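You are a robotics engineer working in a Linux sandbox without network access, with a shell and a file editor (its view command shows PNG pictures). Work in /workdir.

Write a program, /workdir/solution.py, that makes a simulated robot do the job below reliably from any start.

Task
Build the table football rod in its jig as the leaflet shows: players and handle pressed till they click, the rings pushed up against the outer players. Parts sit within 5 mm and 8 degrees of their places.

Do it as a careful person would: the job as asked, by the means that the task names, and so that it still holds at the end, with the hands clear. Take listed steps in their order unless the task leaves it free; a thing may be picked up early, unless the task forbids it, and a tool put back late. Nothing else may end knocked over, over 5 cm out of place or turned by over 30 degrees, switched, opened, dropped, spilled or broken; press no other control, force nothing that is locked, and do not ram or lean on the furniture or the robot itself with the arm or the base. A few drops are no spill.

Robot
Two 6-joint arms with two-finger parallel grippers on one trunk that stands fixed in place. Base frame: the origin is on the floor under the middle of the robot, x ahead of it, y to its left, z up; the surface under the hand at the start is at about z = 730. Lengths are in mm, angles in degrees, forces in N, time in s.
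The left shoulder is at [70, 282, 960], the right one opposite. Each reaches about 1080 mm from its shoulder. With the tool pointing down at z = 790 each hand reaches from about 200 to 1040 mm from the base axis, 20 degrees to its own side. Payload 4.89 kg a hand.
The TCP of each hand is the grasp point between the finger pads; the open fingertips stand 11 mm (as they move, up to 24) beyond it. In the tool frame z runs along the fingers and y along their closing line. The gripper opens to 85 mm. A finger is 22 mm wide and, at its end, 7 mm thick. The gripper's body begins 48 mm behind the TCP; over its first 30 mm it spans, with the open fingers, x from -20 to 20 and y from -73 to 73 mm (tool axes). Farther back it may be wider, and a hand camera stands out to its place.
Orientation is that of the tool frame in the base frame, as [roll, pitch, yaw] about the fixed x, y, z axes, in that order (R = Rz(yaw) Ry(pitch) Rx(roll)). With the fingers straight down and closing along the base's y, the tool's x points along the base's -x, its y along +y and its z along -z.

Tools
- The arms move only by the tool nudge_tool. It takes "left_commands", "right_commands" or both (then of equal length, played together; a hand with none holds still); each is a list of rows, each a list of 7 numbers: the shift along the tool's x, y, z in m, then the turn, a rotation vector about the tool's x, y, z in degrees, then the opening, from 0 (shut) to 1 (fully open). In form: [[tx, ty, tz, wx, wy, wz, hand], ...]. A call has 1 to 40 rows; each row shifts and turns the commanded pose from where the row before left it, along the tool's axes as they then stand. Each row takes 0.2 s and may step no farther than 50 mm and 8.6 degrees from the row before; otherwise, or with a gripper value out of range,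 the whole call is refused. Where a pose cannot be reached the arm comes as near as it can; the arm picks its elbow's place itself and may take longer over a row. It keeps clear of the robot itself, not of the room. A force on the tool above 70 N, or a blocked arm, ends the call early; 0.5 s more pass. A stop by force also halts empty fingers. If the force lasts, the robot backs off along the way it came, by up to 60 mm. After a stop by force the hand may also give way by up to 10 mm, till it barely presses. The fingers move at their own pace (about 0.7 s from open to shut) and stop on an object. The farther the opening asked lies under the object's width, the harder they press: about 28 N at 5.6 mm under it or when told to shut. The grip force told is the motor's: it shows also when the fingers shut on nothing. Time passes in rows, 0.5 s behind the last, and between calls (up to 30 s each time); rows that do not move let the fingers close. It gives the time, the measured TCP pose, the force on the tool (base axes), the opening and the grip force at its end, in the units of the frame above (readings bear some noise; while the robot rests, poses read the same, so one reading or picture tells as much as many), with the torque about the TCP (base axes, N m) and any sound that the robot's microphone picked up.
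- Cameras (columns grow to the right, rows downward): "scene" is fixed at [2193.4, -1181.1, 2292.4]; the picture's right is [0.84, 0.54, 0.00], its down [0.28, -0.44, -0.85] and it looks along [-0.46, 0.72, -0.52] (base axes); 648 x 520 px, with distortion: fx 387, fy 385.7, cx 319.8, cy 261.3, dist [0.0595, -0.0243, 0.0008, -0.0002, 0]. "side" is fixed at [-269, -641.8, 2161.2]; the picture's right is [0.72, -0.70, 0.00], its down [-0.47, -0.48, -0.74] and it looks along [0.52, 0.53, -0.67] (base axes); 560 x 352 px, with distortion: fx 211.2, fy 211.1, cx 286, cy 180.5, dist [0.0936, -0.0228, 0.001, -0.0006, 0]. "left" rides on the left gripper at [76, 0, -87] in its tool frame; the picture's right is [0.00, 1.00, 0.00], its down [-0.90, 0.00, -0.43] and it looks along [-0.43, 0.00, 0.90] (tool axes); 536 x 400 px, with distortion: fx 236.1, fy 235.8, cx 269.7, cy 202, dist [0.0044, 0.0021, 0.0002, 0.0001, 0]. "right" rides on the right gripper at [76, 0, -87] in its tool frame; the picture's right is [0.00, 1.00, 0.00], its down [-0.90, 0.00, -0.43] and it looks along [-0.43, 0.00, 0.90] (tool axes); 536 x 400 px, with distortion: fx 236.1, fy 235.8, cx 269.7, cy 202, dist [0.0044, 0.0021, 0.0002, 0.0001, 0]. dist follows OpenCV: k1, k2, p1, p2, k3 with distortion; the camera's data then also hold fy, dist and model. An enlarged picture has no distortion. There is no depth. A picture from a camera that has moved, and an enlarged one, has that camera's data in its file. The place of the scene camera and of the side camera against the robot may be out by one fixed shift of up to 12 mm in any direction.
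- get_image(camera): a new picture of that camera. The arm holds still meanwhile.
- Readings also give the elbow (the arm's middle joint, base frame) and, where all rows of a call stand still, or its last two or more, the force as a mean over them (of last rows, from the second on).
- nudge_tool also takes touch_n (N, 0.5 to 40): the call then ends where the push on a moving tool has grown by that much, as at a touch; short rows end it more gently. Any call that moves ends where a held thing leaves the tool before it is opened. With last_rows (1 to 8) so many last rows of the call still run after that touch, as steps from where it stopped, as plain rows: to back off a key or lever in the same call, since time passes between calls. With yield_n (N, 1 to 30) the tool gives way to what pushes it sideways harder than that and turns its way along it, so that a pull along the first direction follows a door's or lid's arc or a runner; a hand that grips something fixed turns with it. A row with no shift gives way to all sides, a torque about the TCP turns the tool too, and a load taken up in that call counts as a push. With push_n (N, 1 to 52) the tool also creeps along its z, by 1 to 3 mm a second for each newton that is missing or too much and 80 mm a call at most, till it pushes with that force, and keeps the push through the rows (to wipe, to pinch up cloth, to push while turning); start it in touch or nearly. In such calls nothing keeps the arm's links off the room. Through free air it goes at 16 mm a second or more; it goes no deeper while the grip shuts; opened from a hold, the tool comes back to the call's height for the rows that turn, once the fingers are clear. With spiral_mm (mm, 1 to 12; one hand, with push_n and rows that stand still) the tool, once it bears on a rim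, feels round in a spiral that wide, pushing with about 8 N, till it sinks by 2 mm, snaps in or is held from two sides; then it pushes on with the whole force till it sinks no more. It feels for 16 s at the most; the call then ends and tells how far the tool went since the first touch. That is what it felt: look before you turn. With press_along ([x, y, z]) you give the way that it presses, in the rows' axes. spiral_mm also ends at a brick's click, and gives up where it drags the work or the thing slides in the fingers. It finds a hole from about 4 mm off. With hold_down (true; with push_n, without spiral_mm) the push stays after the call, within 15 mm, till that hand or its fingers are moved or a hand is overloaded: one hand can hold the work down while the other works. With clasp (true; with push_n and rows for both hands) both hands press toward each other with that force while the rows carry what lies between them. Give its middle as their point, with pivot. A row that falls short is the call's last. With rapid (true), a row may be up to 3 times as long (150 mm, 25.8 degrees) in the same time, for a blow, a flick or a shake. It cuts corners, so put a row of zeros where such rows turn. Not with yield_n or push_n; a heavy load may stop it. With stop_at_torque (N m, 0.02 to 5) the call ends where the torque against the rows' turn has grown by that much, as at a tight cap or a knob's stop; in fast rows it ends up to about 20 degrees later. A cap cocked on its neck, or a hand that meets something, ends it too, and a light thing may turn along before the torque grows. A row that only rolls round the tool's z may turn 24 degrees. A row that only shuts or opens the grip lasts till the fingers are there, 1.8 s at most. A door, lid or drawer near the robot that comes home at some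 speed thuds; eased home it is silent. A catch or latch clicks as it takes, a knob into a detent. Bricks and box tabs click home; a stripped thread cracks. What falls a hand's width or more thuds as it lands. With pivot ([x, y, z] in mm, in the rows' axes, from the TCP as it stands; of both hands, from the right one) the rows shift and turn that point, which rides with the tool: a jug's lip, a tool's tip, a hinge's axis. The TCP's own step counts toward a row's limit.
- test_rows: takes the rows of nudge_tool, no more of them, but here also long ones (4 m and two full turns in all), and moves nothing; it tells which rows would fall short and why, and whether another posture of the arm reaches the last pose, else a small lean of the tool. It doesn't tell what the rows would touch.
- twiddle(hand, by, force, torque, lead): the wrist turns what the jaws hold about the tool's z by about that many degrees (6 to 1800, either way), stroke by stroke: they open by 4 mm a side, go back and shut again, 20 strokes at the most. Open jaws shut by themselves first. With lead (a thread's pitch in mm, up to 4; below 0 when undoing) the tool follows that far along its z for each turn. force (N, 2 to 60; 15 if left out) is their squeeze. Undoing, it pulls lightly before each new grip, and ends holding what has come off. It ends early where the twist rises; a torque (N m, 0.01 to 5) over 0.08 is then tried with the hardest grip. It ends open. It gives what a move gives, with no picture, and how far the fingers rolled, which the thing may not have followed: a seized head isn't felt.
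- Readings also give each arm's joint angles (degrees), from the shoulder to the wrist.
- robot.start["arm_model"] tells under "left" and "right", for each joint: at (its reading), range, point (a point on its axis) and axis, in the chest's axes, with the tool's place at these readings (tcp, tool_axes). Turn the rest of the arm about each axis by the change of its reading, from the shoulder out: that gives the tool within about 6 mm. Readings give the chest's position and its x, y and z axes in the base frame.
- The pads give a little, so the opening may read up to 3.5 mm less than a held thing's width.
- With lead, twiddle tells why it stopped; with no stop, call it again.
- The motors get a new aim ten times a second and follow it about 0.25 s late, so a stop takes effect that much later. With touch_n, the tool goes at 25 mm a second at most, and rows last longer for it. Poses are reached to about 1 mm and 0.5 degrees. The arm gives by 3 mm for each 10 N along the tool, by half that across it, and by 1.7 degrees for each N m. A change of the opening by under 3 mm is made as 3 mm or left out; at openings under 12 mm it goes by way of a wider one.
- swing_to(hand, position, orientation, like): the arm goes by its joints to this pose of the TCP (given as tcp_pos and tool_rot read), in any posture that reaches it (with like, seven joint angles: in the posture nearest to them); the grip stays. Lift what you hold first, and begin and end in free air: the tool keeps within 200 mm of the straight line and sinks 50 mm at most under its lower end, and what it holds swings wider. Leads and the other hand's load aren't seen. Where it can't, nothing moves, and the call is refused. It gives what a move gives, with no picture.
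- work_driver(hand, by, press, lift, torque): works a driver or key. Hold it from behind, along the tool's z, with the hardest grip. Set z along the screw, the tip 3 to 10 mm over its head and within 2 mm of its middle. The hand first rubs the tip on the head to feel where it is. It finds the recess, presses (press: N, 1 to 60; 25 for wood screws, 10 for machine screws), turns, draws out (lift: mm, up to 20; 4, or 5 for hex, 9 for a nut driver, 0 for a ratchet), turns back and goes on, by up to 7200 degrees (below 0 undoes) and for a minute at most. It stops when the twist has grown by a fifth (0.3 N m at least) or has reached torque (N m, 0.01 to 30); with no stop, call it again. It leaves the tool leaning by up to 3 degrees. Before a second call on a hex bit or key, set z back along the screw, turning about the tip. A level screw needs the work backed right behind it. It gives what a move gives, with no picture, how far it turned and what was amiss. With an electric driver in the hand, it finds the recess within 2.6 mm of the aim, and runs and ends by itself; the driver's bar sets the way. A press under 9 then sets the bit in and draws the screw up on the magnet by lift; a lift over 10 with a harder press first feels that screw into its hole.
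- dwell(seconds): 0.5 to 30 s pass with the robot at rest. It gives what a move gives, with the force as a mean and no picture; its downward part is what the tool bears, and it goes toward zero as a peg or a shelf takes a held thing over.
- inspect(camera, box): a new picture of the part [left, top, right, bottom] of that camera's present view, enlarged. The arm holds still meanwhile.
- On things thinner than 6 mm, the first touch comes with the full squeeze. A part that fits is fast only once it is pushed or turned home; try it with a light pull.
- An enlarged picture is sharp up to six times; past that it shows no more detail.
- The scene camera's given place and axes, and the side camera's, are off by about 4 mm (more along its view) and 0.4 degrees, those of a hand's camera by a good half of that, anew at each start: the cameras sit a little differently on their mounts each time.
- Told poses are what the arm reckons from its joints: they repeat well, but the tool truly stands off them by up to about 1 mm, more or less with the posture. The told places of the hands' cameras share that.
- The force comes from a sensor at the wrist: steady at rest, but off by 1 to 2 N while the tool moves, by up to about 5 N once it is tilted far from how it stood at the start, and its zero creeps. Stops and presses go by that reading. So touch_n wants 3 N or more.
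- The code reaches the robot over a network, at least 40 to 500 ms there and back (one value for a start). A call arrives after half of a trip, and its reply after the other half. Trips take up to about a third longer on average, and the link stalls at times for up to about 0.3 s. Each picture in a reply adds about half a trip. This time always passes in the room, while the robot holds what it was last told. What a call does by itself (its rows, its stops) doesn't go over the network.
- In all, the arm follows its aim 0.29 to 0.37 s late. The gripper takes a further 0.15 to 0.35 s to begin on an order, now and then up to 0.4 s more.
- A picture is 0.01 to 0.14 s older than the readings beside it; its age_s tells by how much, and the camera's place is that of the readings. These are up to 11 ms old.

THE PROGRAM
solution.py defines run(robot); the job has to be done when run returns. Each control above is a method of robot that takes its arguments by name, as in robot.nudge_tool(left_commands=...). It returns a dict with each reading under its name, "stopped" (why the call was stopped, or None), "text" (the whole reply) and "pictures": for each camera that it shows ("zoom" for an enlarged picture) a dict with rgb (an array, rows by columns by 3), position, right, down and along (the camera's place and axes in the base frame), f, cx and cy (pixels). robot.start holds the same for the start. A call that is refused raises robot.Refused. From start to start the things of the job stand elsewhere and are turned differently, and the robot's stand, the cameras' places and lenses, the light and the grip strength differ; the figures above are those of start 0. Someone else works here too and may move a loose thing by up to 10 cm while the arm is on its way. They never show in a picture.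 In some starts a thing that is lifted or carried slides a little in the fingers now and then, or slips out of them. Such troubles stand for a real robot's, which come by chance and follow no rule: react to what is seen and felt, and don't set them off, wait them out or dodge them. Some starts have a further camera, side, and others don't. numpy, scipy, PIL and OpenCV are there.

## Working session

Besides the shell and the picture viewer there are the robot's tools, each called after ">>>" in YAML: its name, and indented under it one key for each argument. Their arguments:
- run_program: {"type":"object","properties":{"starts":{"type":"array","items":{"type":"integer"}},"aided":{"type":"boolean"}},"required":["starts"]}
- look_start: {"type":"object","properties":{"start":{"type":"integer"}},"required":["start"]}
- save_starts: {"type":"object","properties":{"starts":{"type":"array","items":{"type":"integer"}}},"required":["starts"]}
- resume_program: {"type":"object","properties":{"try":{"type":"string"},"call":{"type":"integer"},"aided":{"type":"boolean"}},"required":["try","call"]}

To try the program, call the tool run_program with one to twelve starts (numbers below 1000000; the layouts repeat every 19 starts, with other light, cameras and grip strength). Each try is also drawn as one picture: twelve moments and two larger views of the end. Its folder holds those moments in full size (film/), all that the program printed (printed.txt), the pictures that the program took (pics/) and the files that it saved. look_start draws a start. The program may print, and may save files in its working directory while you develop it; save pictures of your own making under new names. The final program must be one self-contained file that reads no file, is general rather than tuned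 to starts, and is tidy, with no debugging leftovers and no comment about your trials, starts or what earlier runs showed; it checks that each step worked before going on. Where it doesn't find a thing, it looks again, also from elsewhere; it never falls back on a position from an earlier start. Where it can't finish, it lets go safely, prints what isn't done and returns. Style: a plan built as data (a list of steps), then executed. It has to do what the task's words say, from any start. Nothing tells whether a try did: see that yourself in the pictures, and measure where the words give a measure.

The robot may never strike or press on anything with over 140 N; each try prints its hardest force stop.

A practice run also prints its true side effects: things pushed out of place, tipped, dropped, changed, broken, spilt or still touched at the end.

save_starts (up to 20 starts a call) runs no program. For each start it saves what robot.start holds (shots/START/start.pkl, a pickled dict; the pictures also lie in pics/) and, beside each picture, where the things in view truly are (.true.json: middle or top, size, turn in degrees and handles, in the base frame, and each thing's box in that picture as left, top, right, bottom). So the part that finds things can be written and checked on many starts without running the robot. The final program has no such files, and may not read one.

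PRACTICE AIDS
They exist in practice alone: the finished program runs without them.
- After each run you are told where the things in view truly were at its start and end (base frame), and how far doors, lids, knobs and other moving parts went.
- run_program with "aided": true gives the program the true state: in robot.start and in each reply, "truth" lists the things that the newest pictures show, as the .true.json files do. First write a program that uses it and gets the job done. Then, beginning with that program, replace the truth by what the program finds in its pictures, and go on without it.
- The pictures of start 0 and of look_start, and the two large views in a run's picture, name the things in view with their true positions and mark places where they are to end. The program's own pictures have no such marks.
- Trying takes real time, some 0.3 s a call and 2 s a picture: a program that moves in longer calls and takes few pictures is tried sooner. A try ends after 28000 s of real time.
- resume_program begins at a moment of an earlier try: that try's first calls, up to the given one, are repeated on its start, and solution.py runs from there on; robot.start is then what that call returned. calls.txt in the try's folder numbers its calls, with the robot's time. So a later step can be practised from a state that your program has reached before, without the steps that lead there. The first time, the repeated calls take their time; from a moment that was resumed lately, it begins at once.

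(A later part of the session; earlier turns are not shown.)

>>> run_program:
  starts: [0,2,3,6]
  aided: true

```text
start 0: the program ran to its end; ended at 754 s after 430 calls; force stops 0; side effects: none; picture: runs/021_start0/film.png
truly, at the start (base frame, mm): player back shell middle [520.0, 353.0, 739.0], turned -62.0 degrees; player back shell middle [617.0, -378.0, 739.0], turned -135.0 degrees; player back shell middle [499.0, -356.0, 739.0], turned 172.0 degrees; football rod middle [781.0, -80.0, 758.0], turned 0.0 degrees; spacer middle [722.0, 74.0, 749.0], turned 0.0 degrees; buffer middle [722.0, -74.0, 751.0], turned 91.0 degrees; spacer middle [722.0, 149.0, 749.0], turned 0.0 degrees; buffer middle [722.0, -139.0, 751.0], turned -90.0 degrees; bearing middle [722.0, 5.0, 753.0], turned 180.0 degrees; player front shell middle [658.0, 320.0, 737.0], turned 35.0 degrees; player front shell middle [468.0, -1.0, 737.0], turned 134.0 degrees; player front shell middle [548.0, -565.0, 737.0], turned -18.0 degrees; rod handle middle [722.0, -255.0, 750.0], turned -2.0 degrees
truly, at the end (base frame, mm): player back shell middle [606.0, 149.0, 770.0], turned -90.0 degrees; player back shell middle [606.0, -230.0, 770.0], turned -90.0 degrees; player back shell middle [606.0, -39.0, 770.0], turned -90.0 degrees; football rod middle [625.0, -73.0, 775.0], turned -180.0 degrees; buffer middle [626.0, -273.0, 774.0], turned 0.0 degrees; spacer middle [625.0, 172.0, 774.0], turned 2.0 degrees; buffer middle [625.0, 192.0, 774.0], turned 0.0 degrees; bearing middle [625.0, -297.0, 774.0], turned 180.0 degrees; player front shell middle [606.0, 149.0, 782.0], turned -90.0 degrees; player front shell middle [606.0, -39.0, 782.0],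 turned -90.0 degrees; player front shell middle [606.0, -230.0, 782.0], turned -90.0 degrees; rod handle middle [625.0, -373.0, 774.0], turned 1.0 degrees
.1 0.1 -0.0) [-0.4 0.1 -0.1]
slide False (-1.5 -0.5 0.5 | -0.1 0.1 -0.0) [-0.4 -0.5 0.4]
      TRUE buffer [626.0, -276.0, 774.0] 0.0 90 [755.0, 793.0]
gap buffer (2.5 -0.2 0.6 | 0.0 -12.3 -0.3) 0.56 0.80
STEP thread the bearing
look bearing (0.1 -0.2 0.4 | 0.0 0.0 0.3) 0.93
look bearing (0.4 -0.1 0.1 | 0.0 0.0 -0.0) 0.96
grasp right (721.9 1.3 765.6 | 127.5 127.1 0.0) 35.60 at (722.0 3.9 751.5 | 0.0 0.0 89.9)
      TRUE bearing [624.0, -397.0, 775.0] -132.0 90 [757.0, 793.0]
load bearing (0.1 0.2 0.2 | -0.0 -0.0 0.0) 0.92 wide (0.0 0.2 0.3 | -0.0 -0.2 0.0) 0.92
rod (-2.3 1.6 -0.0 | 0.0 -0.0 -0.0) 0.94
enter 0 0 False (11.7 0.3 0.5 | -0.3 -0.0 0.1) [1.5 -0.8 0.5]
      CALL 378 671.5 stopped in row 22 (right hand): the force on the tool changed by as much as was asked; the commanded pose now lies on the row's line, as far along as the tool got 
slide True (-2.0 -0.1 0.2 | -0.2 -0.2 0.0) [0.4 -1.9 -0.5]
      TRUE buffer [626.0, -273.0, 774.0] -1.0 90 [754.0, 794.0]
      TRUE bearing [626.0, -297.0, 774.0] 173.0 90 [756.0, 792.0]
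gap bearing (-0.4 0.1 -0.6 | 0.3 -0.2 -0.0) 0.62 0.80
STEP put the handle on
look handle (-0.1 0.2 0.6 | 0.0 0.0 -0.2) 0.78
look handle (0.0 -0.2 0.3 | 0.0 0.0 -0.1) 0.82
grasp right (721.6 -270.1 765.6 | 127.3 126.9 -0.2) 31.90 at (721.3 -255.6 749.8 | -0.0 -0.0 -90.1)
      TRUE rod handle [624.0, -437.0, 774.0] 7.0 90 [758.0, 791.0]
load handle (-0.3 -0.0 -0.3 | -0.0 -0.1 -0.0) 0.93 wide (-0.2 0.0 -1.3 | -0.0 -0.0 -0.0) 0.95
rod (-2.3 0.7 -0.0 | 0.0 -0.0 -0.0) 0.89
enter 0 0 False (12.6 0.2 0.4 | -0.2 -0.0 -0.3) [-0.5 -1.2 0.4]
slide False (-0.3 -0.1 0.2 | -0.1 -0.0 -0.2) [0.1 -0.2 -0.2]
      TRUE rod handle [625.0, -375.0, 774.0] 21.0 91 [757.0, 791.0]
gap handle (-1.2 0.6 -1.7 | 0.2 -0.0 0.2) 0.82 0.00
STEP press the handle home
gap handle (-1.1 0.5 -2.1 | 0.2 -0.0 0.2) 0.84 0.00
pushed (5.5 -0.1 0.4 | -0.2 0.0 0.2)
      CALL 408 716.4 None heard: snap
pressed (6.5 -0.1 -0.2 | -0.2 -0.1 0.2)
gap handle (-2.4 1.1 -2.5 | 0.2 -0.0 0.1) 0.93 0.00
STEP push the right rings up
gap bearing (0.1 0.1 -0.6 | 0.3 -0.2 -0.0) 0.46 0.85
STEP push the left rings up
gap buffer (2.7 0.1 -0.9 | 0.2 -0.4 0.3) 0.86 0.82
      CALL 424 744.4 stopped in row 7 (left hand): the force on the tool changed by as much as was asked; the commanded pose now lies on the row's line, as far along as the tool got 
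pushed (6.9 -0.5 -0.4 | 0.0 0.0 0.3)
pressed (6.9 -0.5 -0.4 | 0.0 0.0 0.3)
gap buffer (-0.1 -0.0 -1.0 | 0.2 -0.4 0.3) 0.97 0.85
The rod is built.

start 2: the program ran to its end; ended at 638 s after 381 calls; force stops 0; side effects: none; picture: runs/021_start2/film.png
truly, at the start (base frame, mm): player back shell middle [625.0, 392.0, 739.0], turned -97.0 degrees; player back shell middle [368.0, -32.0, 739.0], turned -180.0 degrees; player back shell middle [522.0, -351.0, 739.0], turned 146.0 degrees; football rod middle [681.0, -30.0, 758.0], turned 0.0 degrees; spacer middle [622.0, 124.0, 749.0], turned 0.0 degrees; buffer middle [622.0, -24.0, 751.0], turned 91.0 degrees; spacer middle [622.0, 199.0, 749.0], turned 0.0 degrees; buffer middle [622.0, -89.0, 751.0], turned -90.0 degrees; bearing middle [622.0, 55.0, 753.0], turned 180.0 degrees; player front shell middle [383.0, 187.0, 737.0], turned 148.0 degrees; player front shell middle [425.0, 291.0, 737.0], turned 88.0 degrees; player front shell middle [576.0, -498.0, 737.0], turned 107.0 degrees; rod handle middle [622.0, -205.0, 750.0], turned -2.0 degrees; leaflet middle [879.0, 87.0, 863.0], turned -88.0 degrees
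truly, at the end (base frame, mm): player back shell middle [506.0, 199.0, 770.0], turned -90.0 degrees; player back shell middle [506.0, 11.0, 770.0], turned -90.0 degrees; player back shell middle [506.0, -179.0, 770.0], turned -90.0 degrees; football rod middle [525.0, -23.0, 775.0], turned -180.0 degrees; spacer middle [525.0, -203.0, 774.0], turned -180.0 degrees; buffer middle [525.0, 242.0, 774.0], turned 2.0 degrees; spacer middle [525.0, 222.0, 774.0], turned 5.0 degrees; buffer middle [525.0, -223.0, 774.0], turned 0.0 degrees; bearing middle [525.0, -247.0, 774.0], turned 180.0 degrees; player front shell middle [506.0, 11.0, 782.0], turned -90.0 degrees; player front shell middle [506.0, 199.0, 782.0], turned -90.0 degrees; player front shell middle [506.0, -179.0, 782.0], turned -90.0 degrees; rod handle middle [525.0, -323.0, 774.0], turned 1.0 degrees; wash nozzle middle [420.0, -840.0, 746.0], turned -90.0 degrees; wash nozzle middle [480.0, -840.0, 746.0], turned -90.0 degrees; wash nozzle middle [540.0, -840.0, 746.0], turned -90.0 degrees
1.0]
load buffer (0.5 0.2 0.1 | 0.0 2.7 -0.0) 0.64 wide (0.5 0.2 0.1 | 0.0 2.7 -0.0) 0.73
slide False (-0.2 -0.0 -0.1 | 0.1 -0.1 -0.1) [0.1 -5.1 0.1]
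      TRUE buffer [525.0, -223.0, 774.0] -7.0 90 [757.0, 792.0]
gap buffer (-0.1 -0.4 -0.2 | -0.2 2.7 0.2) 0.89 0.77
STEP thread the bearing
look bearing (1.3 0.3 1.3 | 0.0 0.0 3.1) 0.96
look bearing (0.1 0.1 0.3 | 0.0 0.0 -0.1) 0.96
grasp right (622.6 52.6 767.7 | -127.7 -126.8 -0.1) 35.90 at (622.6 54.9 753.2 | 0.0 0.0 89.8)
      TRUE bearing [524.0, -347.0, 774.0] 42.0 90 [756.0, 792.0]
load bearing (-0.0 0.0 0.0 | -0.0 -0.0 0.1) 0.96 wide (-0.1 0.0 0.1 | -0.0 -0.1 0.1) 0.96
rod (-1.3 1.1 -0.0 | 0.0 -0.0 0.0) 0.95
enter 0 0 False (12.0 -0.2 -0.0 | 0.1 0.4 0.2) [-0.4 -0.1 0.9]
slide False (-1.5 -0.1 -0.2 | 0.1 -0.2 -0.3) [0.0 -4.6 0.8]
      TRUE bearing [525.0, -247.0, 774.0] -179.0 90 [756.0, 792.0]
gap bearing (0.2 -0.1 -0.1 | -0.1 -0.1 0.2) 0.86 0.86
STEP put the handle on
look handle (0.7 0.4 -0.6 | 0.0 0.0 0.2) 0.84
look handle (0.1 -0.4 0.4 | 0.0 0.0 -0.0) 0.89
grasp right (622.2 -219.4 767.2 | 127.1 127.1 0.7) 31.60 at (622.1 -204.9 751.2 | -0.0 -0.0 -90.1)
      TRUE rod handle [523.0, -387.0, 773.0] -6.0 90 [757.0, 789.0]
load handle (0.1 -0.2 -0.4 | 0.0 -0.3 0.0) 0.98 wide (0.2 -0.2 -1.3 | -0.0 -0.3 0.0) 0.98
rod (-1.8 0.4 -0.0 | 0.0 -0.0 0.0) 0.90
enter 0 0 False (12.0 -0.2 0.0 | -0.3 0.0 0.2) [0.0 0.2 0.8]
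slide False (-1.0 -0.2 -0.3 | -0.2 -0.1 0.1) [1.0 -4.0 0.4]
      TRUE rod handle [524.0, -324.0, 774.0] 30.0 90 [757.0, 790.0]
gap handle (-0.7 0.6 -0.3 | 0.3 -0.1 -0.2) 0.89 0.00
STEP press the handle home
gap handle (-0.6 0.2 -0.8 | 0.3 -0.1 -0.2) 0.84 0.00
      CALL 354 596.1 stopped in row 6 (right hand): the force on the tool changed by as much as was asked; the commanded pose now lies on the row's line, as far along as the tool got 
pushed (5.1 0.4 -0.4 | 0.0 -0.2 0.3)
      CALL 359 601.3 None heard: snap
pressed (5.8 0.4 -0.1 | 0.0 -0.2 0.2)
gap handle (-2.1 0.9 -1.2 | 0.3 -0.1 0.0) 0.94 0.00
STEP push the right rings up
gap bearing (0.7 -0.2 -0.5 | -0.1 -0.1 0.3) 0.86 0.81
STEP push the left rings up
gap buffer (4.1 0.3 -0.5 | -0.2 -0.2 0.1) 0.72 0.79
      CALL 375 628.5 stopped in row 8 (left hand): the force on the tool changed by as much as was asked; the commanded pose now lies on the row's line, as far along as the tool got 
pushed (8.9 -0.2 -0.5 | -0.2 -0.3 -0.1)
pressed (8.9 -0.2 -0.5 | -0.2 -0.3 -0.1)
gap buffer (-0.7 0.3 -0.6 | -0.2 -0.2 0.1) 0.86 0.81
The rod is built.

start 3: the program ran to its end; ended at 580 s after 464 calls; force stops 0; side effects: none; picture: runs/021_start3/film.png
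truly, at the start (base frame, mm): player back shell middle [709.0, 383.0, 739.0], turned 150.0 degrees; player back shell middle [477.0, -302.0, 739.0], turned -173.0 degrees; player back shell middle [446.0, -98.0, 739.0], turned -174.0 degrees; football rod middle [731.0, -30.0, 758.0], turned 0.0 degrees; spacer middle [672.0, 124.0, 749.0], turned 0.0 degrees; buffer middle [672.0, -24.0, 751.0], turned 91.0 degrees; spacer middle [672.0, 199.0, 749.0], turned 0.0 degrees; buffer middle [672.0, -89.0, 751.0], turned -90.0 degrees; bearing middle [672.0, 55.0, 753.0], turned 180.0 degrees; player front shell middle [425.0, 69.0, 737.0], turned 19.0 degrees; player front shell middle [444.0, 337.0, 737.0], turned 147.0 degrees; player front shell middle [543.0, -477.0, 737.0], turned -62.0 degrees; rod handle middle [672.0, -205.0, 750.0], turned -2.0 degrees; leaflet middle [916.0, -131.0, 863.0], turned -97.0 degrees
truly, at the end (base frame, mm): player back shell middle [556.0, 199.0, 770.0], turned -90.0 degrees; player back shell middle [557.0, -180.0, 770.0], turned -90.0 degrees; player back shell middle [556.0, 11.0, 770.0], turned -90.0 degrees; football rod middle [576.0, -23.0, 775.0], turned -180.0 degrees; spacer middle [576.0, -203.0, 774.0], turned 0.0 degrees; buffer middle [575.0, 246.0, 774.0], turned 180.0 degrees; spacer middle [575.0, 226.0, 774.0], turned 0.0 degrees; buffer middle [576.0, -223.0, 774.0], turned -180.0 degrees; bearing middle [576.0, -247.0, 774.0], turned -180.0 degrees; player front shell middle [556.0, 11.0, 782.0], turned -90.0 degrees; player front shell middle [556.0, 199.0, 782.0], turned -90.0 degrees; player front shell middle [557.0, -180.0, 782.0], turned -90.0 degrees; rod handle middle [672.0, -205.0, 750.0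], turned -2.0 degrees; wash nozzle middle [470.0, -840.0, 746.0], turned -90.0 degrees; wash nozzle middle [530.0, -840.0, 746.0], turned -90.0 degrees; wash nozzle middle [590.0, -840.0, 746.0], turned -90.0 degrees
ALL 308 482.7 stopped in row 33 (left hand): the force on the tool changed by as much as was asked; the commanded pose now lies on the row's line, as far along as the tool got 
slide True (-2.0 -0.5 0.0 | 0.0 -0.1 0.0) [-0.7 -0.6 0.1]
      TRUE spacer [575.0, -203.0, 774.0] -1.0 90 [758.0, 790.0]
gap spacer (-0.1 0.5 -0.2 | -0.3 -0.2 -0.0) 0.97 0.79
STEP thread the right buffer
look buffer (0.2 0.4 1.1 | 0.0 0.0 -0.4) 0.96
look buffer (0.1 -0.3 -0.0 | 0.0 0.0 0.0) 0.92
grasp left (672.3 -88.9 766.8 | 127.6 126.9 0.3) 32.70 at (672.3 -88.6 751.3 | 0.0 0.0 89.8)
      TRUE buffer [572.0, -350.0, 774.0] -126.0 90 [758.0, 791.0]
load buffer (0.0 -0.2 -0.5 | -0.0 -0.3 0.1) 0.85 wide (0.3 -0.2 -0.9 | -0.0 -0.5 0.1) 0.85
rod (0.0 2.3 -0.0 | 0.0 0.0 0.0) 0.95
enter 0 0 False (12.0 -0.3 0.1 | 0.0 -0.2 0.0) [0.4 0.6 -0.6]
      TRUE buffer [575.0, 245.0, 774.0] 180.0 90 [757.0, 791.0]
      TRUE spacer [575.0, 225.0, 774.0] 0.0 90 [757.0, 791.0]
      TRUE buffer [575.0, -327.0, 775.0] -152.0 90 [758.0, 792.0]
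load buffer (0.3 0.1 -0.1 | -0.0 -0.2 0.0) 0.81 wide (0.4 0.1 -0.1 | 0.0 -0.6 0.0) 0.82
slide False (-1.9 -0.1 -0.0 | 0.0 -0.2 0.0) [0.9 -2.9 -0.5]
      TRUE football rod [575.0, -23.0, 775.0] -180.0 90 [762.0, 787.0]
      TRUE buffer [575.0, -223.0, 774.0] 178.0 90 [756.0, 792.0]
gap buffer (-0.2 0.1 -0.3 | -0.0 -0.5 -0.1) 0.92 0.80
STEP thread the bearing
look bearing (-0.1 0.1 -0.2 | 0.0 0.0 1.1) 0.95
look bearing (-0.1 -0.0 0.1 | 0.0 0.0 -0.0) 0.97
grasp left (672.3 53.1 766.9 | -127.7 -126.8 0.1) 36.00 at (672.2 55.0 752.3 | 0.0 0.0 89.8)
      TRUE bearing [574.0, -346.0, 774.0] -8.0 90 [756.0, 792.0]
load bearing (-0.5 -0.3 -0.6 | 0.0 -0.1 0.0) 0.96 wide (-0.4 -0.3 -0.8 | -0.0 -0.1 0.1) 0.96
rod (-1.8 2.3 -0.0 | 0.0 0.0 0.0) 0.99
enter 0 0 False (11.8 0.1 0.5 | -0.2 -0.1 -0.2) [-1.5 -1.4 -0.4]
slide False (-1.7 0.2 0.2 | -0.2 -0.2 -0.0) [-1.1 -4.8 -0.8]
      TRUE bearing [576.0, -247.0, 774.0] -180.0 90 [756.0, 792.0]
gap bearing (-0.1 0.4 -0.7 | 0.3 -0.2 0.1) 0.82 0.91
STEP put the handle on
Trouble in 'put the handle on': the handle lies where no hand can take it
STEP put the handle on
Trouble in 'put the handle on': the handle lies where no hand can take it
STEP put the handle on
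Trouble in 'put the handle on': the handle lies where no hand can take it
STEP put the handle on
Trouble in 'put the handle on': the handle lies where no hand can take it
Not done: put the handle on; press the handle home; push the right rings up; push the left rings up

start 6: the program ran to its end; ended at 700 s after 435 calls; force stops 0; side effects: none; picture: runs/021_start6/film.png
truly, at the start (base frame, mm): player back shell middle [302.0, 150.0, 739.0], turned 177.0 degrees; player back shell middle [415.0, -384.0, 739.0], turned 107.0 degrees; player back shell middle [273.0, -308.0, 739.0], turned -136.0 degrees; football rod middle [581.0, -130.0, 758.0], turned 0.0 degrees; spacer middle [521.0, 24.0, 749.0], turned 0.0 degrees; buffer middle [522.0, -124.0, 751.0], turned 91.0 degrees; spacer middle [522.0, 99.0, 749.0], turned 0.0 degrees; buffer middle [522.0, -189.0, 751.0], turned -90.0 degrees; bearing middle [522.0, -45.0, 753.0], turned 180.0 degrees; player front shell middle [407.0, 254.0, 737.0], turned -60.0 degrees; player front shell middle [478.0, 166.0, 737.0], turned -98.0 degrees; player front shell middle [299.0, -511.0, 737.0], turned -131.0 degrees; rod handle middle [522.0, -305.0, 750.0], turned -2.0 degrees; leaflet middle [784.0, -111.0, 863.0], turned -93.0 degrees; paper coaster middle [1025.0, 425.0, 1051.0], turned 180.0 degrees; nail bag middle [1055.0, -265.0, 1175.0], turned 172.0 degrees
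truly, at the end (base frame, mm): player back shell middle [405.0, 99.0, 770.0], turned -90.0 degrees; player back shell middle [406.0, -280.0, 770.0], turned -90.0 degrees; player back shell middle [406.0, -89.0, 770.0], turned -90.0 degrees; football rod middle [425.0, -123.0, 775.0], turned -180.0 degrees; spacer middle [426.0, -303.0, 774.0], turned -180.0 degrees; buffer middle [424.0, 142.0, 774.0], turned 179.0 degrees; spacer middle [424.0, 122.0, 774.0], turned 1.0 degrees; buffer middle [426.0, -323.0, 774.0], turned -180.0 degrees; bearing middle [426.0, -347.0, 774.0], turned -180.0 degrees; player front shell middle [406.0, -89.0, 782.0], turned -90.0 degrees; player front shell middle [405.0, 99.0, 782.0], turned -90.0 degrees; player front shell middle [406.0, -280.0, 782.0], turned -90.0 degrees; rod handle middle [426.0, -423.0, 774.0], turned 1.0 degrees
 774.0] -180.0 90 [755.0, 793.0]
gap buffer (-0.2 0.2 -0.1 | 0.1 -0.2 0.1) 0.94 0.77
STEP thread the bearing
look bearing (0.1 -0.7 -1.3 | 0.0 0.0 1.4) 0.96
look bearing (0.0 0.1 0.2 | 0.0 0.0 -0.1) 0.95
grasp right (522.7 -47.5 767.2 | 127.7 126.8 0.2) 35.50 at (522.5 -45.4 752.3 | 0.0 0.0 89.9)
      TRUE bearing [425.0, -447.0, 775.0] -85.0 90 [757.0, 793.0]
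load bearing (-0.4 0.1 -0.2 | -0.0 -0.2 0.1) 0.95 wide (-0.4 0.1 -0.2 | -0.0 -0.5 0.1) 0.95
rod (-2.3 2.2 -0.0 | 0.0 0.0 0.0) 0.99
enter 0 0 False (12.3 0.4 -0.1 | -0.1 0.0 -0.2) [-0.7 -0.6 -1.8]
      CALL 385 618.0 stopped in row 21 (right hand): the force on the tool changed by as much as was asked; the commanded pose now lies on the row's line, as far along as the tool got 
slide True (-0.9 -0.3 0.5 | -0.0 0.0 -0.1) [-1.1 -0.8 -0.5]
      TRUE bearing [426.0, -347.0, 774.0] -180.0 90 [754.0, 794.0]
gap bearing (-0.1 0.4 -0.6 | 0.1 0.0 0.2) 0.89 0.89
STEP put the handle on
look handle (-0.2 -0.6 0.9 | 0.0 0.0 0.2) 0.86
look handle (-0.5 -0.2 0.6 | 0.0 0.0 -0.1) 0.88
grasp right (521.7 -320.0 766.7 | 127.2 127.2 -0.1) 32.00 at (522.0 -304.9 750.6 | 0.0 0.0 -90.0)
      TRUE rod handle [425.0, -487.0, 775.0] -7.0 90 [758.0, 791.0]
load handle (-0.1 0.4 -0.4 | 0.0 -0.2 -0.1) 0.94 wide (-0.6 0.4 1.0 | 0.0 -4.9 -0.1) 0.81
rod (-2.6 1.0 0.0 | 0.0 0.0 0.0) 0.88
enter 0 0 False (12.0 0.2 -0.3 | -0.2 -0.0 -0.1) [0.1 0.1 -0.8]
slide False (-0.8 0.2 -0.3 | -0.1 -0.1 -0.0) [0.3 -0.4 -0.2]
      TRUE rod handle [426.0, -424.0, 774.0] 13.0 90 [757.0, 791.0]
gap handle (-1.1 1.6 -1.0 | 0.2 -0.1 0.3) 0.91 0.00
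STEP press the handle home
gap handle (-1.0 1.2 -1.4 | 0.2 -0.1 0.2) 0.85 0.00
      CALL 411 658.1 stopped in row 6 (right hand): the force on the tool changed by as much as was asked; the commanded pose now lies on the row's line, as far along as the tool got 
pushed (4.9 0.1 -0.2 | 0.1 -0.1 0.4)
      CALL 415 662.6 None heard: snap
pressed (6.1 -0.0 -0.8 | 0.1 -0.2 0.5)
gap handle (-2.4 1.4 -1.8 | 0.2 -0.1 0.1) 0.98 0.00
STEP push the right rings up
gap bearing (0.4 -0.1 -1.1 | 0.1 0.0 0.3) 0.89 0.91
STEP push the left rings up
gap buffer (3.1 0.7 -0.4 | 0.0 0.1 0.1) 0.69 0.79
      CALL 429 689.1 stopped in row 8 (left hand): the force on the tool changed by as much as was asked; the commanded pose now lies on the row's line, as far along as the tool got 
pushed (7.7 -0.1 -0.2 | -0.2 -0.0 0.2)
pressed (7.7 -0.1 -0.2 | -0.2 -0.0 0.2)
gap buffer (-0.3 0.6 -0.7 | 0.0 0.1 0.1) 0.94 0.80
The rod is built.
```

```bash
cd /workdir; for s in 0 2 3 6; do echo "== $s"; grep -E "^(calibrate|felt|seat|press |Trouble|enter|width|confirm|grasp)|CALL.*(None|left the|force on the tool above|blocked)" runs/021_start$s/printed.txt | grep -v "heard: snap" | sed -E 's/^grasp (left|right) .*\) ([0-9.]+) at.*/grasp \1 \2/' | cut -c1-110; done
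```

```text
== 0
felt -0.08
calibrate left (605.1 -41.1 729.5 | 0.0 0.1 0.1) 0.82 (0.8 -0.8 1.3 | 0.1 -0.1 0.0)
felt 1.02
calibrate right (604.6 -40.8 729.5 | -0.0 0.1 -0.1) 0.70 (-0.2 0.0 0.8 | -0.0 -0.1 0.1)
grasp left 27.90
seat (-0.3 0.6 0.0 | -0.1 -0.0 -0.1) [-0.7 0.9 0.7]
confirm back shell (-0.6 0.1 -0.4 | -0.0 -0.7 -0.4) 0.72
grasp right 27.90
seat (0.1 0.4 -0.2 | 0.2 0.2 0.1) [0.1 -0.9 1.0]
confirm back shell (-0.4 0.1 -0.3 | 0.0 -0.3 -0.2) 0.73
grasp right 27.90
seat (0.6 0.1 -3.9 | 0.1 0.0 0.2) [-0.2 -0.6 1.3]
seat (-0.8 0.1 -0.0 | 0.1 0.1 0.2) [-0.4 -0.8 0.4]
confirm back shell (0.2 0.1 0.5 | -0.0 -0.8 0.3) 0.60
grasp right 15.60
seat (-0.7 -0.0 0.4 | 0.2 -0.2 0.0) [-0.2 -0.7 -1.6]
confirm rod (0.4 -0.0 -1.2 | 0.0 0.0 -0.1) 0.80
grasp left 27.90
seat (0.1 -0.0 -1.2 | -0.1 -0.2 0.3) [-0.2 1.1 0.7]
confirm front shell (-0.4 -0.5 1.2 | -0.0 -1.2 -0.3) 0.84
press 1.28 True 0.18
grasp left 27.90
seat (-0.4 0.4 -1.4 | 0.2 -0.1 0.0) [-0.2 1.8 0.2]
confirm front shell (-0.0 0.1 1.4 | 0.0 0.2 -0.5) 0.74
press 1.20 True 0.30
grasp right 27.90
seat (-0.3 0.0 -0.7 | 0.1 -0.1 -0.2) [-0.1 0.1 2.2]
confirm front shell (0.4 -0.1 0.8 | -0.0 0.1 -0.1) 0.76
press 1.32 True 0.12
grasp left 29.70
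enter 0 0 False (12.7 0.2 -0.1 | 0.0 -0.2 0.1) [0.4 0.5 0.0]
      CALL 261 446.0 stopped in row 1 (left hand): the held thing left the tool; the commanded pose is now the
grasp left 34.10
      CALL 262 447.9 stopped in row 6 (left hand): the held thing left the tool; the commanded pose is now the
Trouble in 'thread the left buffer': the buffer slipped out of the fingers
      CALL 274 463.0 stopped in row 1 (left hand): the held thing left the tool; the commanded pose is now the
grasp left 32.80
enter 0 0 False (11.8 -0.9 0.1 | -0.1 -0.0 -0.1) [-0.7 0.5 1.0]
grasp right 29.70
enter 0 0 False (11.7 0.3 0.2 | 0.0 0.1 -0.1) [0.2 -1.3 -0.6]
grasp right 32.80
      CALL 355 627.6 stopped in row 7 (right hand): the held thing left the tool; the commanded pose is now th
enter 0 0 True (8.0 -0.0 2.7 | 0.1 -0.1 -0.1) [-0.5 -0.6 -1.3]
grasp right 35.60
enter 0 0 False (11.7 0.3 0.5 | -0.3 -0.0 0.1) [1.5 -0.8 0.5]
grasp right 31.90
enter 0 0 False (12.6 0.2 0.4 | -0.2 -0.0 -0.3) [-0.5 -1.2 0.4]
== 2
felt -0.02
calibrate left (504.2 9.3 730.2 | 0.1 0.1 -0.1) 0.79 (2.0 1.6 -3.4 | 0.2 0.0 0.1)
felt 0.70
calibrate right (505.1 10.1 730.5 | 0.2 0.1 -0.1) 0.81 (-0.7 -1.8 0.9 | -0.1 -0.1 0.3)
grasp left 28.10
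seat (-0.7 0.1 0.2 | -0.3 -0.2 -0.3) [-0.2 -0.3 0.6]
confirm back shell (-0.4 0.0 0.2 | 0.0 -0.8 0.3) 0.72
grasp left 28.10
seat (0.2 -0.1 -0.3 | 0.3 -0.1 -0.2) [0.2 0.5 0.0]
confirm back shell (-0.2 0.4 0.1 | 0.0 -0.5 -0.2) 0.68
grasp right 28.10
seat (0.0 -0.1 -3.7 | 0.3 0.0 0.0) [-0.2 -0.3 -0.4]
seat (-0.2 -0.2 -0.1 | -0.0 -0.5 0.0) [0.1 -0.5 0.3]
confirm back shell (-0.0 -0.4 0.7 | -0.0 -0.7 -1.0) 0.70
grasp right 15.70
seat (0.5 0.0 -0.2 | 0.3 -0.0 0.0) [-0.1 -1.0 -2.9]
confirm rod (-0.2 0.1 -0.5 | -0.0 -0.0 -0.1) 0.91
grasp right 28.10
seat (-0.2 0.3 -1.0 | 0.1 -0.4 0.4) [0.0 -0.4 0.2]
confirm front shell (-0.3 0.2 1.3 | 0.0 -0.1 -0.4) 0.85
press 1.33 True -0.07
grasp left 20.00
seat (0.4 0.1 -0.7 | -0.0 0.3 -0.0) [-0.8 0.6 0.0]
confirm front shell (-0.1 -0.2 1.4 | 0.0 -1.0 0.3) 0.81
press 1.63 True 0.33
grasp right 28.10
seat (-0.1 0.4 -1.7 | -0.0 -0.2 -0.0) [-0.3 -0.5 1.2]
confirm front shell (0.6 0.3 1.2 | 0.0 -0.0 0.1) 0.93
press 1.75 True 0.45
grasp left 29.70
enter 0 0 False (12.7 0.1 0.1 | 0.1 0.0 0.1) [0.1 0.0 -0.2]
grasp left 32.70
enter 0 0 False (11.5 0.7 0.2 | 0.1 0.1 -0.1) [0.8 0.4 -0.3]
grasp right 30.00
enter 0 0 False (12.7 -0.1 0.2 | -0.2 0.1 0.2) [0.3 0.1 0.1]
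grasp right 32.70
enter 0 0 False (12.1 0.2 0.7 | 0.2 0.1 -0.3) [-1.1 0.3 -0.7]
grasp right 35.90
enter 0 0 False (12.0 -0.2 -0.0 | 0.1 0.4 0.2) [-0.4 -0.1 0.9]
grasp right 31.60
enter 0 0 False (12.0 -0.2 0.0 | -0.3 0.0 0.2) [0.0 0.2 0.8]
== 3
felt 0.60
calibrate left (554.2 10.6 729.9 | -0.0 0.1 -0.2) 0.84 (2.7 1.2 1.8 | -0.2 -0.1 0.2)
felt 0.79
calibrate right (554.8 10.1 729.6 | 0.1 0.1 -0.0) 0.79 (3.2 -0.0 2.7 | -0.2 0.1 0.0)
grasp left 27.90
seat (-0.2 -0.2 -3.7 | 0.1 0.0 0.0) [0.1 0.7 1.4]
seat (-0.4 0.1 0.1 | 0.3 -0.3 -0.1) [0.4 0.4 0.7]
confirm back shell (-0.1 -0.3 0.4 | -0.0 -0.7 -0.4) 0.81
grasp left 27.90
seat (0.3 0.0 -3.7 | 0.3 0.3 -0.0) [-0.6 0.7 0.6]
seat (0.4 -0.4 -3.5 | -0.0 -0.2 -0.1) [-0.2 0.7 -0.3]
seat (-0.5 -0.0 -0.4 | 0.2 -0.3 -0.1) [0.5 0.5 0.8]
confirm back shell (0.4 0.1 0.7 | 0.0 0.1 -0.1) 0.71
grasp right 27.90
seat (0.2 0.3 -3.5 | 0.4 0.1 0.2) [-0.1 0.1 0.4]
seat (0.4 -0.2 -3.4 | -0.2 0.2 0.1) [0.1 -0.2 -0.1]
seat (-0.4 0.3 -0.1 | 0.1 -0.0 0.2) [-0.5 -0.3 0.5]
confirm back shell (0.6 0.2 0.8 | 0.0 0.2 -0.4) 0.75
grasp right 15.60
seat (-0.7 0.0 0.3 | 0.2 -0.1 0.2) [-0.1 -0.2 -2.7]
confirm rod (0.5 0.2 -1.0 | -0.0 0.0 -0.1) 0.88
grasp left 27.90
seat (-0.0 0.1 -1.7 | 0.2 -0.0 -0.1) [-0.2 -0.2 1.4]
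confirm front shell (-0.1 0.2 1.5 | 0.0 -0.4 -0.2) 0.92
press 1.48 True 0.28
grasp left 27.90
seat (0.5 -0.0 -1.7 | 0.1 -0.0 -0.2) [-0.3 0.1 1.9]
confirm front shell (-0.1 0.1 1.1 | 0.0 -0.3 0.0) 0.89
press 1.02 True 0.12
grasp right 27.90
seat (-0.5 -0.1 -1.5 | -0.2 -0.5 -0.1) [0.1 0.2 0.7]
confirm front shell (0.1 0.3 1.4 | 0.0 0.1 0.2) 0.83
press 1.68 True 0.38
grasp left 30.00
enter 0 0 False (11.9 0.3 0.4 | -0.0 0.1 -0.2) [-0.1 -0.2 0.6]
grasp left 32.70
enter 0 0 False (11.8 -0.2 0.7 | -0.2 0.2 -0.1) [0.8 0.2 0.4]
grasp left 30.00
enter 0 0 False (10.8 0.7 0.2 | 0.3 -0.1 0.0) [0.4 0.6 0.4]
grasp left 32.70
enter 0 0 False (12.0 -0.3 0.1 | 0.0 -0.2 0.0) [0.4 0.6 -0.6]
grasp left 36.00
enter 0 0 False (11.8 0.1 0.5 | -0.2 -0.1 -0.2) [-1.5 -1.4 -0.4]
Trouble in 'put the handle on': the handle lies where no hand can take it
Trouble in 'put the handle on': the handle lies where no hand can take it
Trouble in 'put the handle on': the handle lies where no hand can take it
Trouble in 'put the handle on': the handle lies where no hand can take it
== 6
felt 0.40
calibrate left (404.5 -90.9 729.8 | -0.0 -0.0 0.1) 0.76 (-1.7 -0.9 -4.4 | -0.0 0.1 -0.0)
felt 0.91
calibrate right (405.2 -90.3 729.7 | 0.0 -0.0 -0.0) 0.80 (0.3 -0.3 2.3 | -0.1 0.0 0.1)
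grasp left 28.10
seat (-0.4 -0.1 -0.0 | -0.0 -0.3 0.3) [-0.6 0.4 0.7]
confirm back shell (0.3 -0.8 0.1 | 0.0 -1.1 -0.9) 0.73
grasp left 33.90
seat (0.0 -0.1 0.1 | 0.1 -0.2 -0.1) [-0.6 0.2 1.3]
confirm back shell (-0.3 0.3 0.4 | 0.0 0.2 -0.1) 0.76
grasp right 28.10
seat (-1.1 0.2 -0.1 | -0.1 0.0 -0.0) [0.1 0.0 0.5]
confirm back shell (-0.0 0.3 0.5 | 0.0 0.4 -0.2) 0.70
grasp left 28.10
grasp right 15.60
seat (-0.4 0.1 0.1 | -0.2 -0.1 -0.3) [-0.8 0.5 -1.9]
confirm rod (0.5 0.2 -0.7 | -0.0 0.0 0.1) 0.94
grasp left 28.10
seat (0.2 -0.2 -1.7 | 0.2 -0.1 -0.2) [-0.4 0.3 1.4]
confirm front shell (0.0 -0.0 1.3 | 0.0 -1.4 -0.1) 0.80
press 1.27 True 0.17
grasp left 28.10
seat (-0.4 -0.2 -1.1 | 0.1 -0.3 0.1) [-0.5 -0.4 0.9]
confirm front shell (1.3 -0.7 0.1 | 0.0 0.1 0.2) 0.81
press 1.35 True 0.15
grasp right 19.90
seat (0.1 0.2 -1.3 | 0.1 0.3 0.3) [0.0 0.2 1.4]
confirm front shell (0.2 0.5 1.0 | -0.0 -0.2 -0.0) 0.87
press 1.58 True 0.28
grasp left 29.20
enter 0 0 False (12.2 0.2 0.5 | -0.1 -0.2 -0.1) [0.2 -0.3 0.0]
width 31.20
Trouble in 'thread the left buffer': the fingers missed the buffer
      CALL 320 499.8 stopped in row 1 (left hand): the held thing left the tool; the commanded pose is now the
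grasp left 34.30
enter 0 0 False (12.1 -0.2 0.5 | -0.0 0.3 0.1) [-0.1 0.7 0.6]
grasp right 29.60
enter 0 0 False (12.4 0.7 0.6 | 0.0 -0.0 -0.0) [0.1 -0.3 -0.4]
grasp right 32.80
enter 0 0 False (12.4 -0.5 0.5 | -0.2 0.1 -0.0) [-0.2 0.1 0.6]
grasp right 35.50
enter 0 0 False (12.3 0.4 -0.1 | -0.1 0.0 -0.2) [-0.7 -0.6 -1.8]
grasp right 32.00
enter 0 0 False (12.0 0.2 -0.3 | -0.2 -0.0 -0.1) [0.1 0.1 -0.8]
```

```bash
cd /workdir && sed -n 5,24p runs/021_start3/printed.txt; tail -42 runs/021_start3/calls.txt | head -12; grep -n "CALL 408" runs/021_start0/printed.txt; sed -n 405,410p runs/021_start0/calls.txt;  grep -B8 -A14 "width 31.2" runs/021_start6/printed.txt | cut -c1-200; grep -A28 "STEP thread the left buffer" runs/021_start0/printed.txt | head -42 | cut -c1-200
```

```text
      CALL 36 86.2 stopped in row 9 (right hand): the force on the tool changed by as much as was asked; the commanded pose now lies on the row's line, as far along as the tool got 
felt 0.79
calibrate right (554.8 10.1 729.6 | 0.1 0.1 -0.0) 0.79 (3.2 -0.0 2.7 | -0.2 0.1 0.0)
survey 
    jig (554.8 10.1 729.6 | 0.1 0.1 -0.0) 
    leaflet (818.1 -114.1 729.6 | 0.0 0.0 -8.0) 
    rod (731.8 -30.0 757.3 | -0.0 -0.0 -90.1) 
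    back shell (709.5 383.5 730.5 | -0.0 -0.0 -120.0) 
    front shell (444.9 339.2 730.3 | -0.0 -0.0 -122.1) 
    back shell (446.3 -97.1 728.9 | 0.0 0.0 -83.4) 
    front shell (425.0 69.4 729.5 | 0.0 0.0 108.6) 
    back shell (476.8 -302.7 728.3 | 0.0 0.0 -82.5) 
    front shell (542.9 -477.6 730.4 | 0.0 0.0 28.0) 
    bearing (672.3 55.1 752.4 | 0.0 0.0 88.7) 
    buffer (672.7 -23.6 749.9 | 0.0 0.0 90.3) 
    buffer (672.4 -88.9 750.2 | 0.0 0.0 90.1) 
    spacer (672.0 199.3 749.2 | 0.0 0.0 90.1) 
    spacer (671.5 124.2 749.2 | 0.0 0.0 89.7) 
    handle (671.5 -204.0 751.6 | 0.0 0.0 -89.8)
STEP lay the left back shell
423 563.9 s test_rows
424 564.1 s test_rows
425 564.2 s test_rows
426 564.4 s test_rows
427 564.5 s test_rows
428 564.7 s test_rows
429 564.9 s test_rows
430 565.1 s test_rows
431 565.3 s test_rows
432 565.5 s test_rows
433 565.6 s test_rows
434 565.8 s test_rows
242:      CALL 408 716.4 None heard: snap
405 713.0 s nudge_tool
406 714.1 s nudge_tool
407 715.3 s nudge_tool
408 716.4 s nudge_tool
409 717.5 s nudge_tool
410 718.6 s nudge_tool
rod (-0.2 -0.3 -0.0 | 0.0 0.0 -0.0) 0.87
enter 0 0 False (12.2 0.2 0.5 | -0.1 -0.2 -0.1) [0.2 -0.3 0.0]
slide False (-1.5 0.0 -0.1 | -0.1 -0.5 -0.0) [-0.7 4.2 0.6]
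      TRUE spacer [425.0, 122.0, 774.0] 0.0 90 [756.0, 792.0]
gap spacer (0.2 0.5 -0.2 | 0.1 -0.6 0.0) 0.98 0.76
STEP thread the left buffer
look buffer (-0.7 2.0 1.1 | 0.0 0.0 -0.2) 0.94
look buffer (0.0 0.1 -0.1 | 0.0 0.0 0.2) 0.89
width 31.20
Trouble in 'thread the left buffer': the fingers missed the buffer
STEP thread the left buffer
look buffer (0.7 -0.3 -0.2 | 0.0 0.0 -0.2) 0.93
look buffer (-0.2 0.0 0.4 | 0.0 0.0 0.1) 0.90
      CALL 320 499.8 stopped in row 1 (left hand): the held thing left the tool; the commanded pose is now the measured one 
grasp left (521.5 -124.0 766.8 | -127.4 127.2 -0.4) 34.30 at (521.3 -124.0 751.0 | 0.0 0.0 90.2)
      TRUE buffer [425.0, 200.0, 774.0] 180.0 90 [756.0, 791.0]
load buffer (-0.4 0.2 -0.7 | -0.0 -0.3 -0.1) 0.72 wide (0.3 0.2 -1.8 | 0.0 -0.4 -0.0) 0.74
rod (1.4 -0.2 -0.0 | 0.0 0.0 -0.0) 0.99
enter 0 0 False (12.1 -0.2 0.5 | -0.0 0.3 0.1) [-0.1 0.7 0.6]
      TRUE buffer [424.0, 175.0, 775.0] -172.0 90 [757.0, 792.0]
load buffer (0.5 0.6 -0.0 | 0.0 -0.1 0.2) 0.82 wide (0.6 0.6 -0.2 | 0.0 -0.3 0.2) 0.80
      CALL 326 512.5 stopped in row 11 (left hand): the force on the tool changed by as much as was asked; the commanded pose now lies on the row's line, as far along as the tool got 
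slide True (-1.4 -0.2 -0.2 | -0.0 0.1 0.0) [-0.1 1.4 0.6]
STEP thread the left buffer
look buffer (0.2 1.2 2.0 | 0.0 0.0 -0.3) 0.92
look buffer (-0.3 -0.2 0.4 | 0.0 0.0 0.2) 0.89
      CALL 261 446.0 stopped in row 1 (left hand): the held thing left the tool; the commanded pose is now the measured one 
grasp left (721.8 -74.9 766.4 | -127.4 126.7 -0.3) 34.10 at (722.1 -74.8 750.6 | 0.0 0.0 90.2)
      CALL 262 447.9 stopped in row 6 (left hand): the held thing left the tool; the commanded pose is now the measured one 
Trouble in 'thread the left buffer': the buffer slipped out of the fingers
STEP thread the left buffer
      TRUE buffer [757.0, -83.0, 750.0] -46.0 104 [729.0, 771.0]
look buffer (-0.1 0.9 1.8 | 0.0 0.0 -1.1) 0.90
look buffer (-0.1 -0.0 0.5 | 0.0 0.0 0.1) 0.90
      CALL 274 463.0 stopped in row 1 (left hand): the held thing left the tool; the commanded pose is now the measured one 
grasp left (721.8 -139.9 766.6 | -127.5 126.8 -0.1) 32.80 at (721.9 -139.9 750.9 | 0.0 0.0 90.0)
      TRUE buffer [625.0, 251.0, 775.0] -82.0 90 [758.0, 792.0]
load buffer (0.0 -0.2 -0.2 | 0.0 -0.1 -0.0) 0.75 wide (0.6 -0.3 -1.1 | 0.0 0.0 0.0) 0.80
rod (1.0 -0.8 -0.0 | 0.0 0.0 0.0) 0.99
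enter 0 0 False (11.8 -0.9 0.1 | -0.1 -0.0 -0.1) [-0.7 0.5 1.0]
      TRUE buffer [625.0, 226.0, 775.0] -80.0 90 [758.0, 791.0]
load buffer (0.8 0.3 -0.4 | 0.0 -0.1 0.0) 0.81 wide (1.0 0.3 -0.7 | 0.0 -0.3 -0.0) 0.79
      CALL 280 475.4 stopped in row 11 (left hand): the force on the tool changed by as much as was asked; the commanded pose now lies on the row's line, as far along as the tool got 
slide True (-2.3 -0.0 0.1 | -0.2 -0.3 -0.2) [-1.5 1.6 1.7]
      TRUE buffer [624.0, 192.0, 774.0] 94.0 90 [757.0, 791.0]
gap buffer (-0.2 0.7 -0.9 | 0.2 -0.4 0.3) 0.94 0.83
STEP thread the right spacer
look spacer (-0.1 -0.1 -0.9 | 0.0 0.0 -0.0) 0.87
look spacer (0.2 -0.1 0.0 | 0.0 0.0 0.1) 0.85
grasp right (721.0 68.2 766.3 | 127.1 127.3 -0.1) 29.70 at (721.6 73.1 749.0 | 0.0 0.0 89.8)
      TRUE spacer [625.0, -393.0, 774.0] 7.0 90 [758.0, 789.0]
load spacer (0.1 0.0 -0.5 | -0.0 -0.2 -0.1) 0.86 wide (0.4 0.0 -1.0 | -0.0 -0.0 -0.1) 0.86
rod (0.7 1.4 -0.0 | 0.0 -0.0 -0.0) 0.90
enter 0 0 False (11.7 0.3 0.2 | 0.0 0.1 -0.1) [0.2 -1.3 -0.6]
      CALL 300 517.2 stopped in row 32 (right hand): the force on the tool changed by as much as was asked; the commanded pose now lies on the row's line, as far along as the tool got 
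slide True (-1.6 0.1 -0.1 | 0.1 -0.4 -0.1) [0.0 -1.5 -1.1]
      TRUE spacer [626.0, -253.0, 774.0] -1.0 90 [759.0, 789.0]
gap spacer (-0.1 0.2 0.0 | -0.1 -0.3 0.2) 0.89 0.66
STEP thread the right buffer
```

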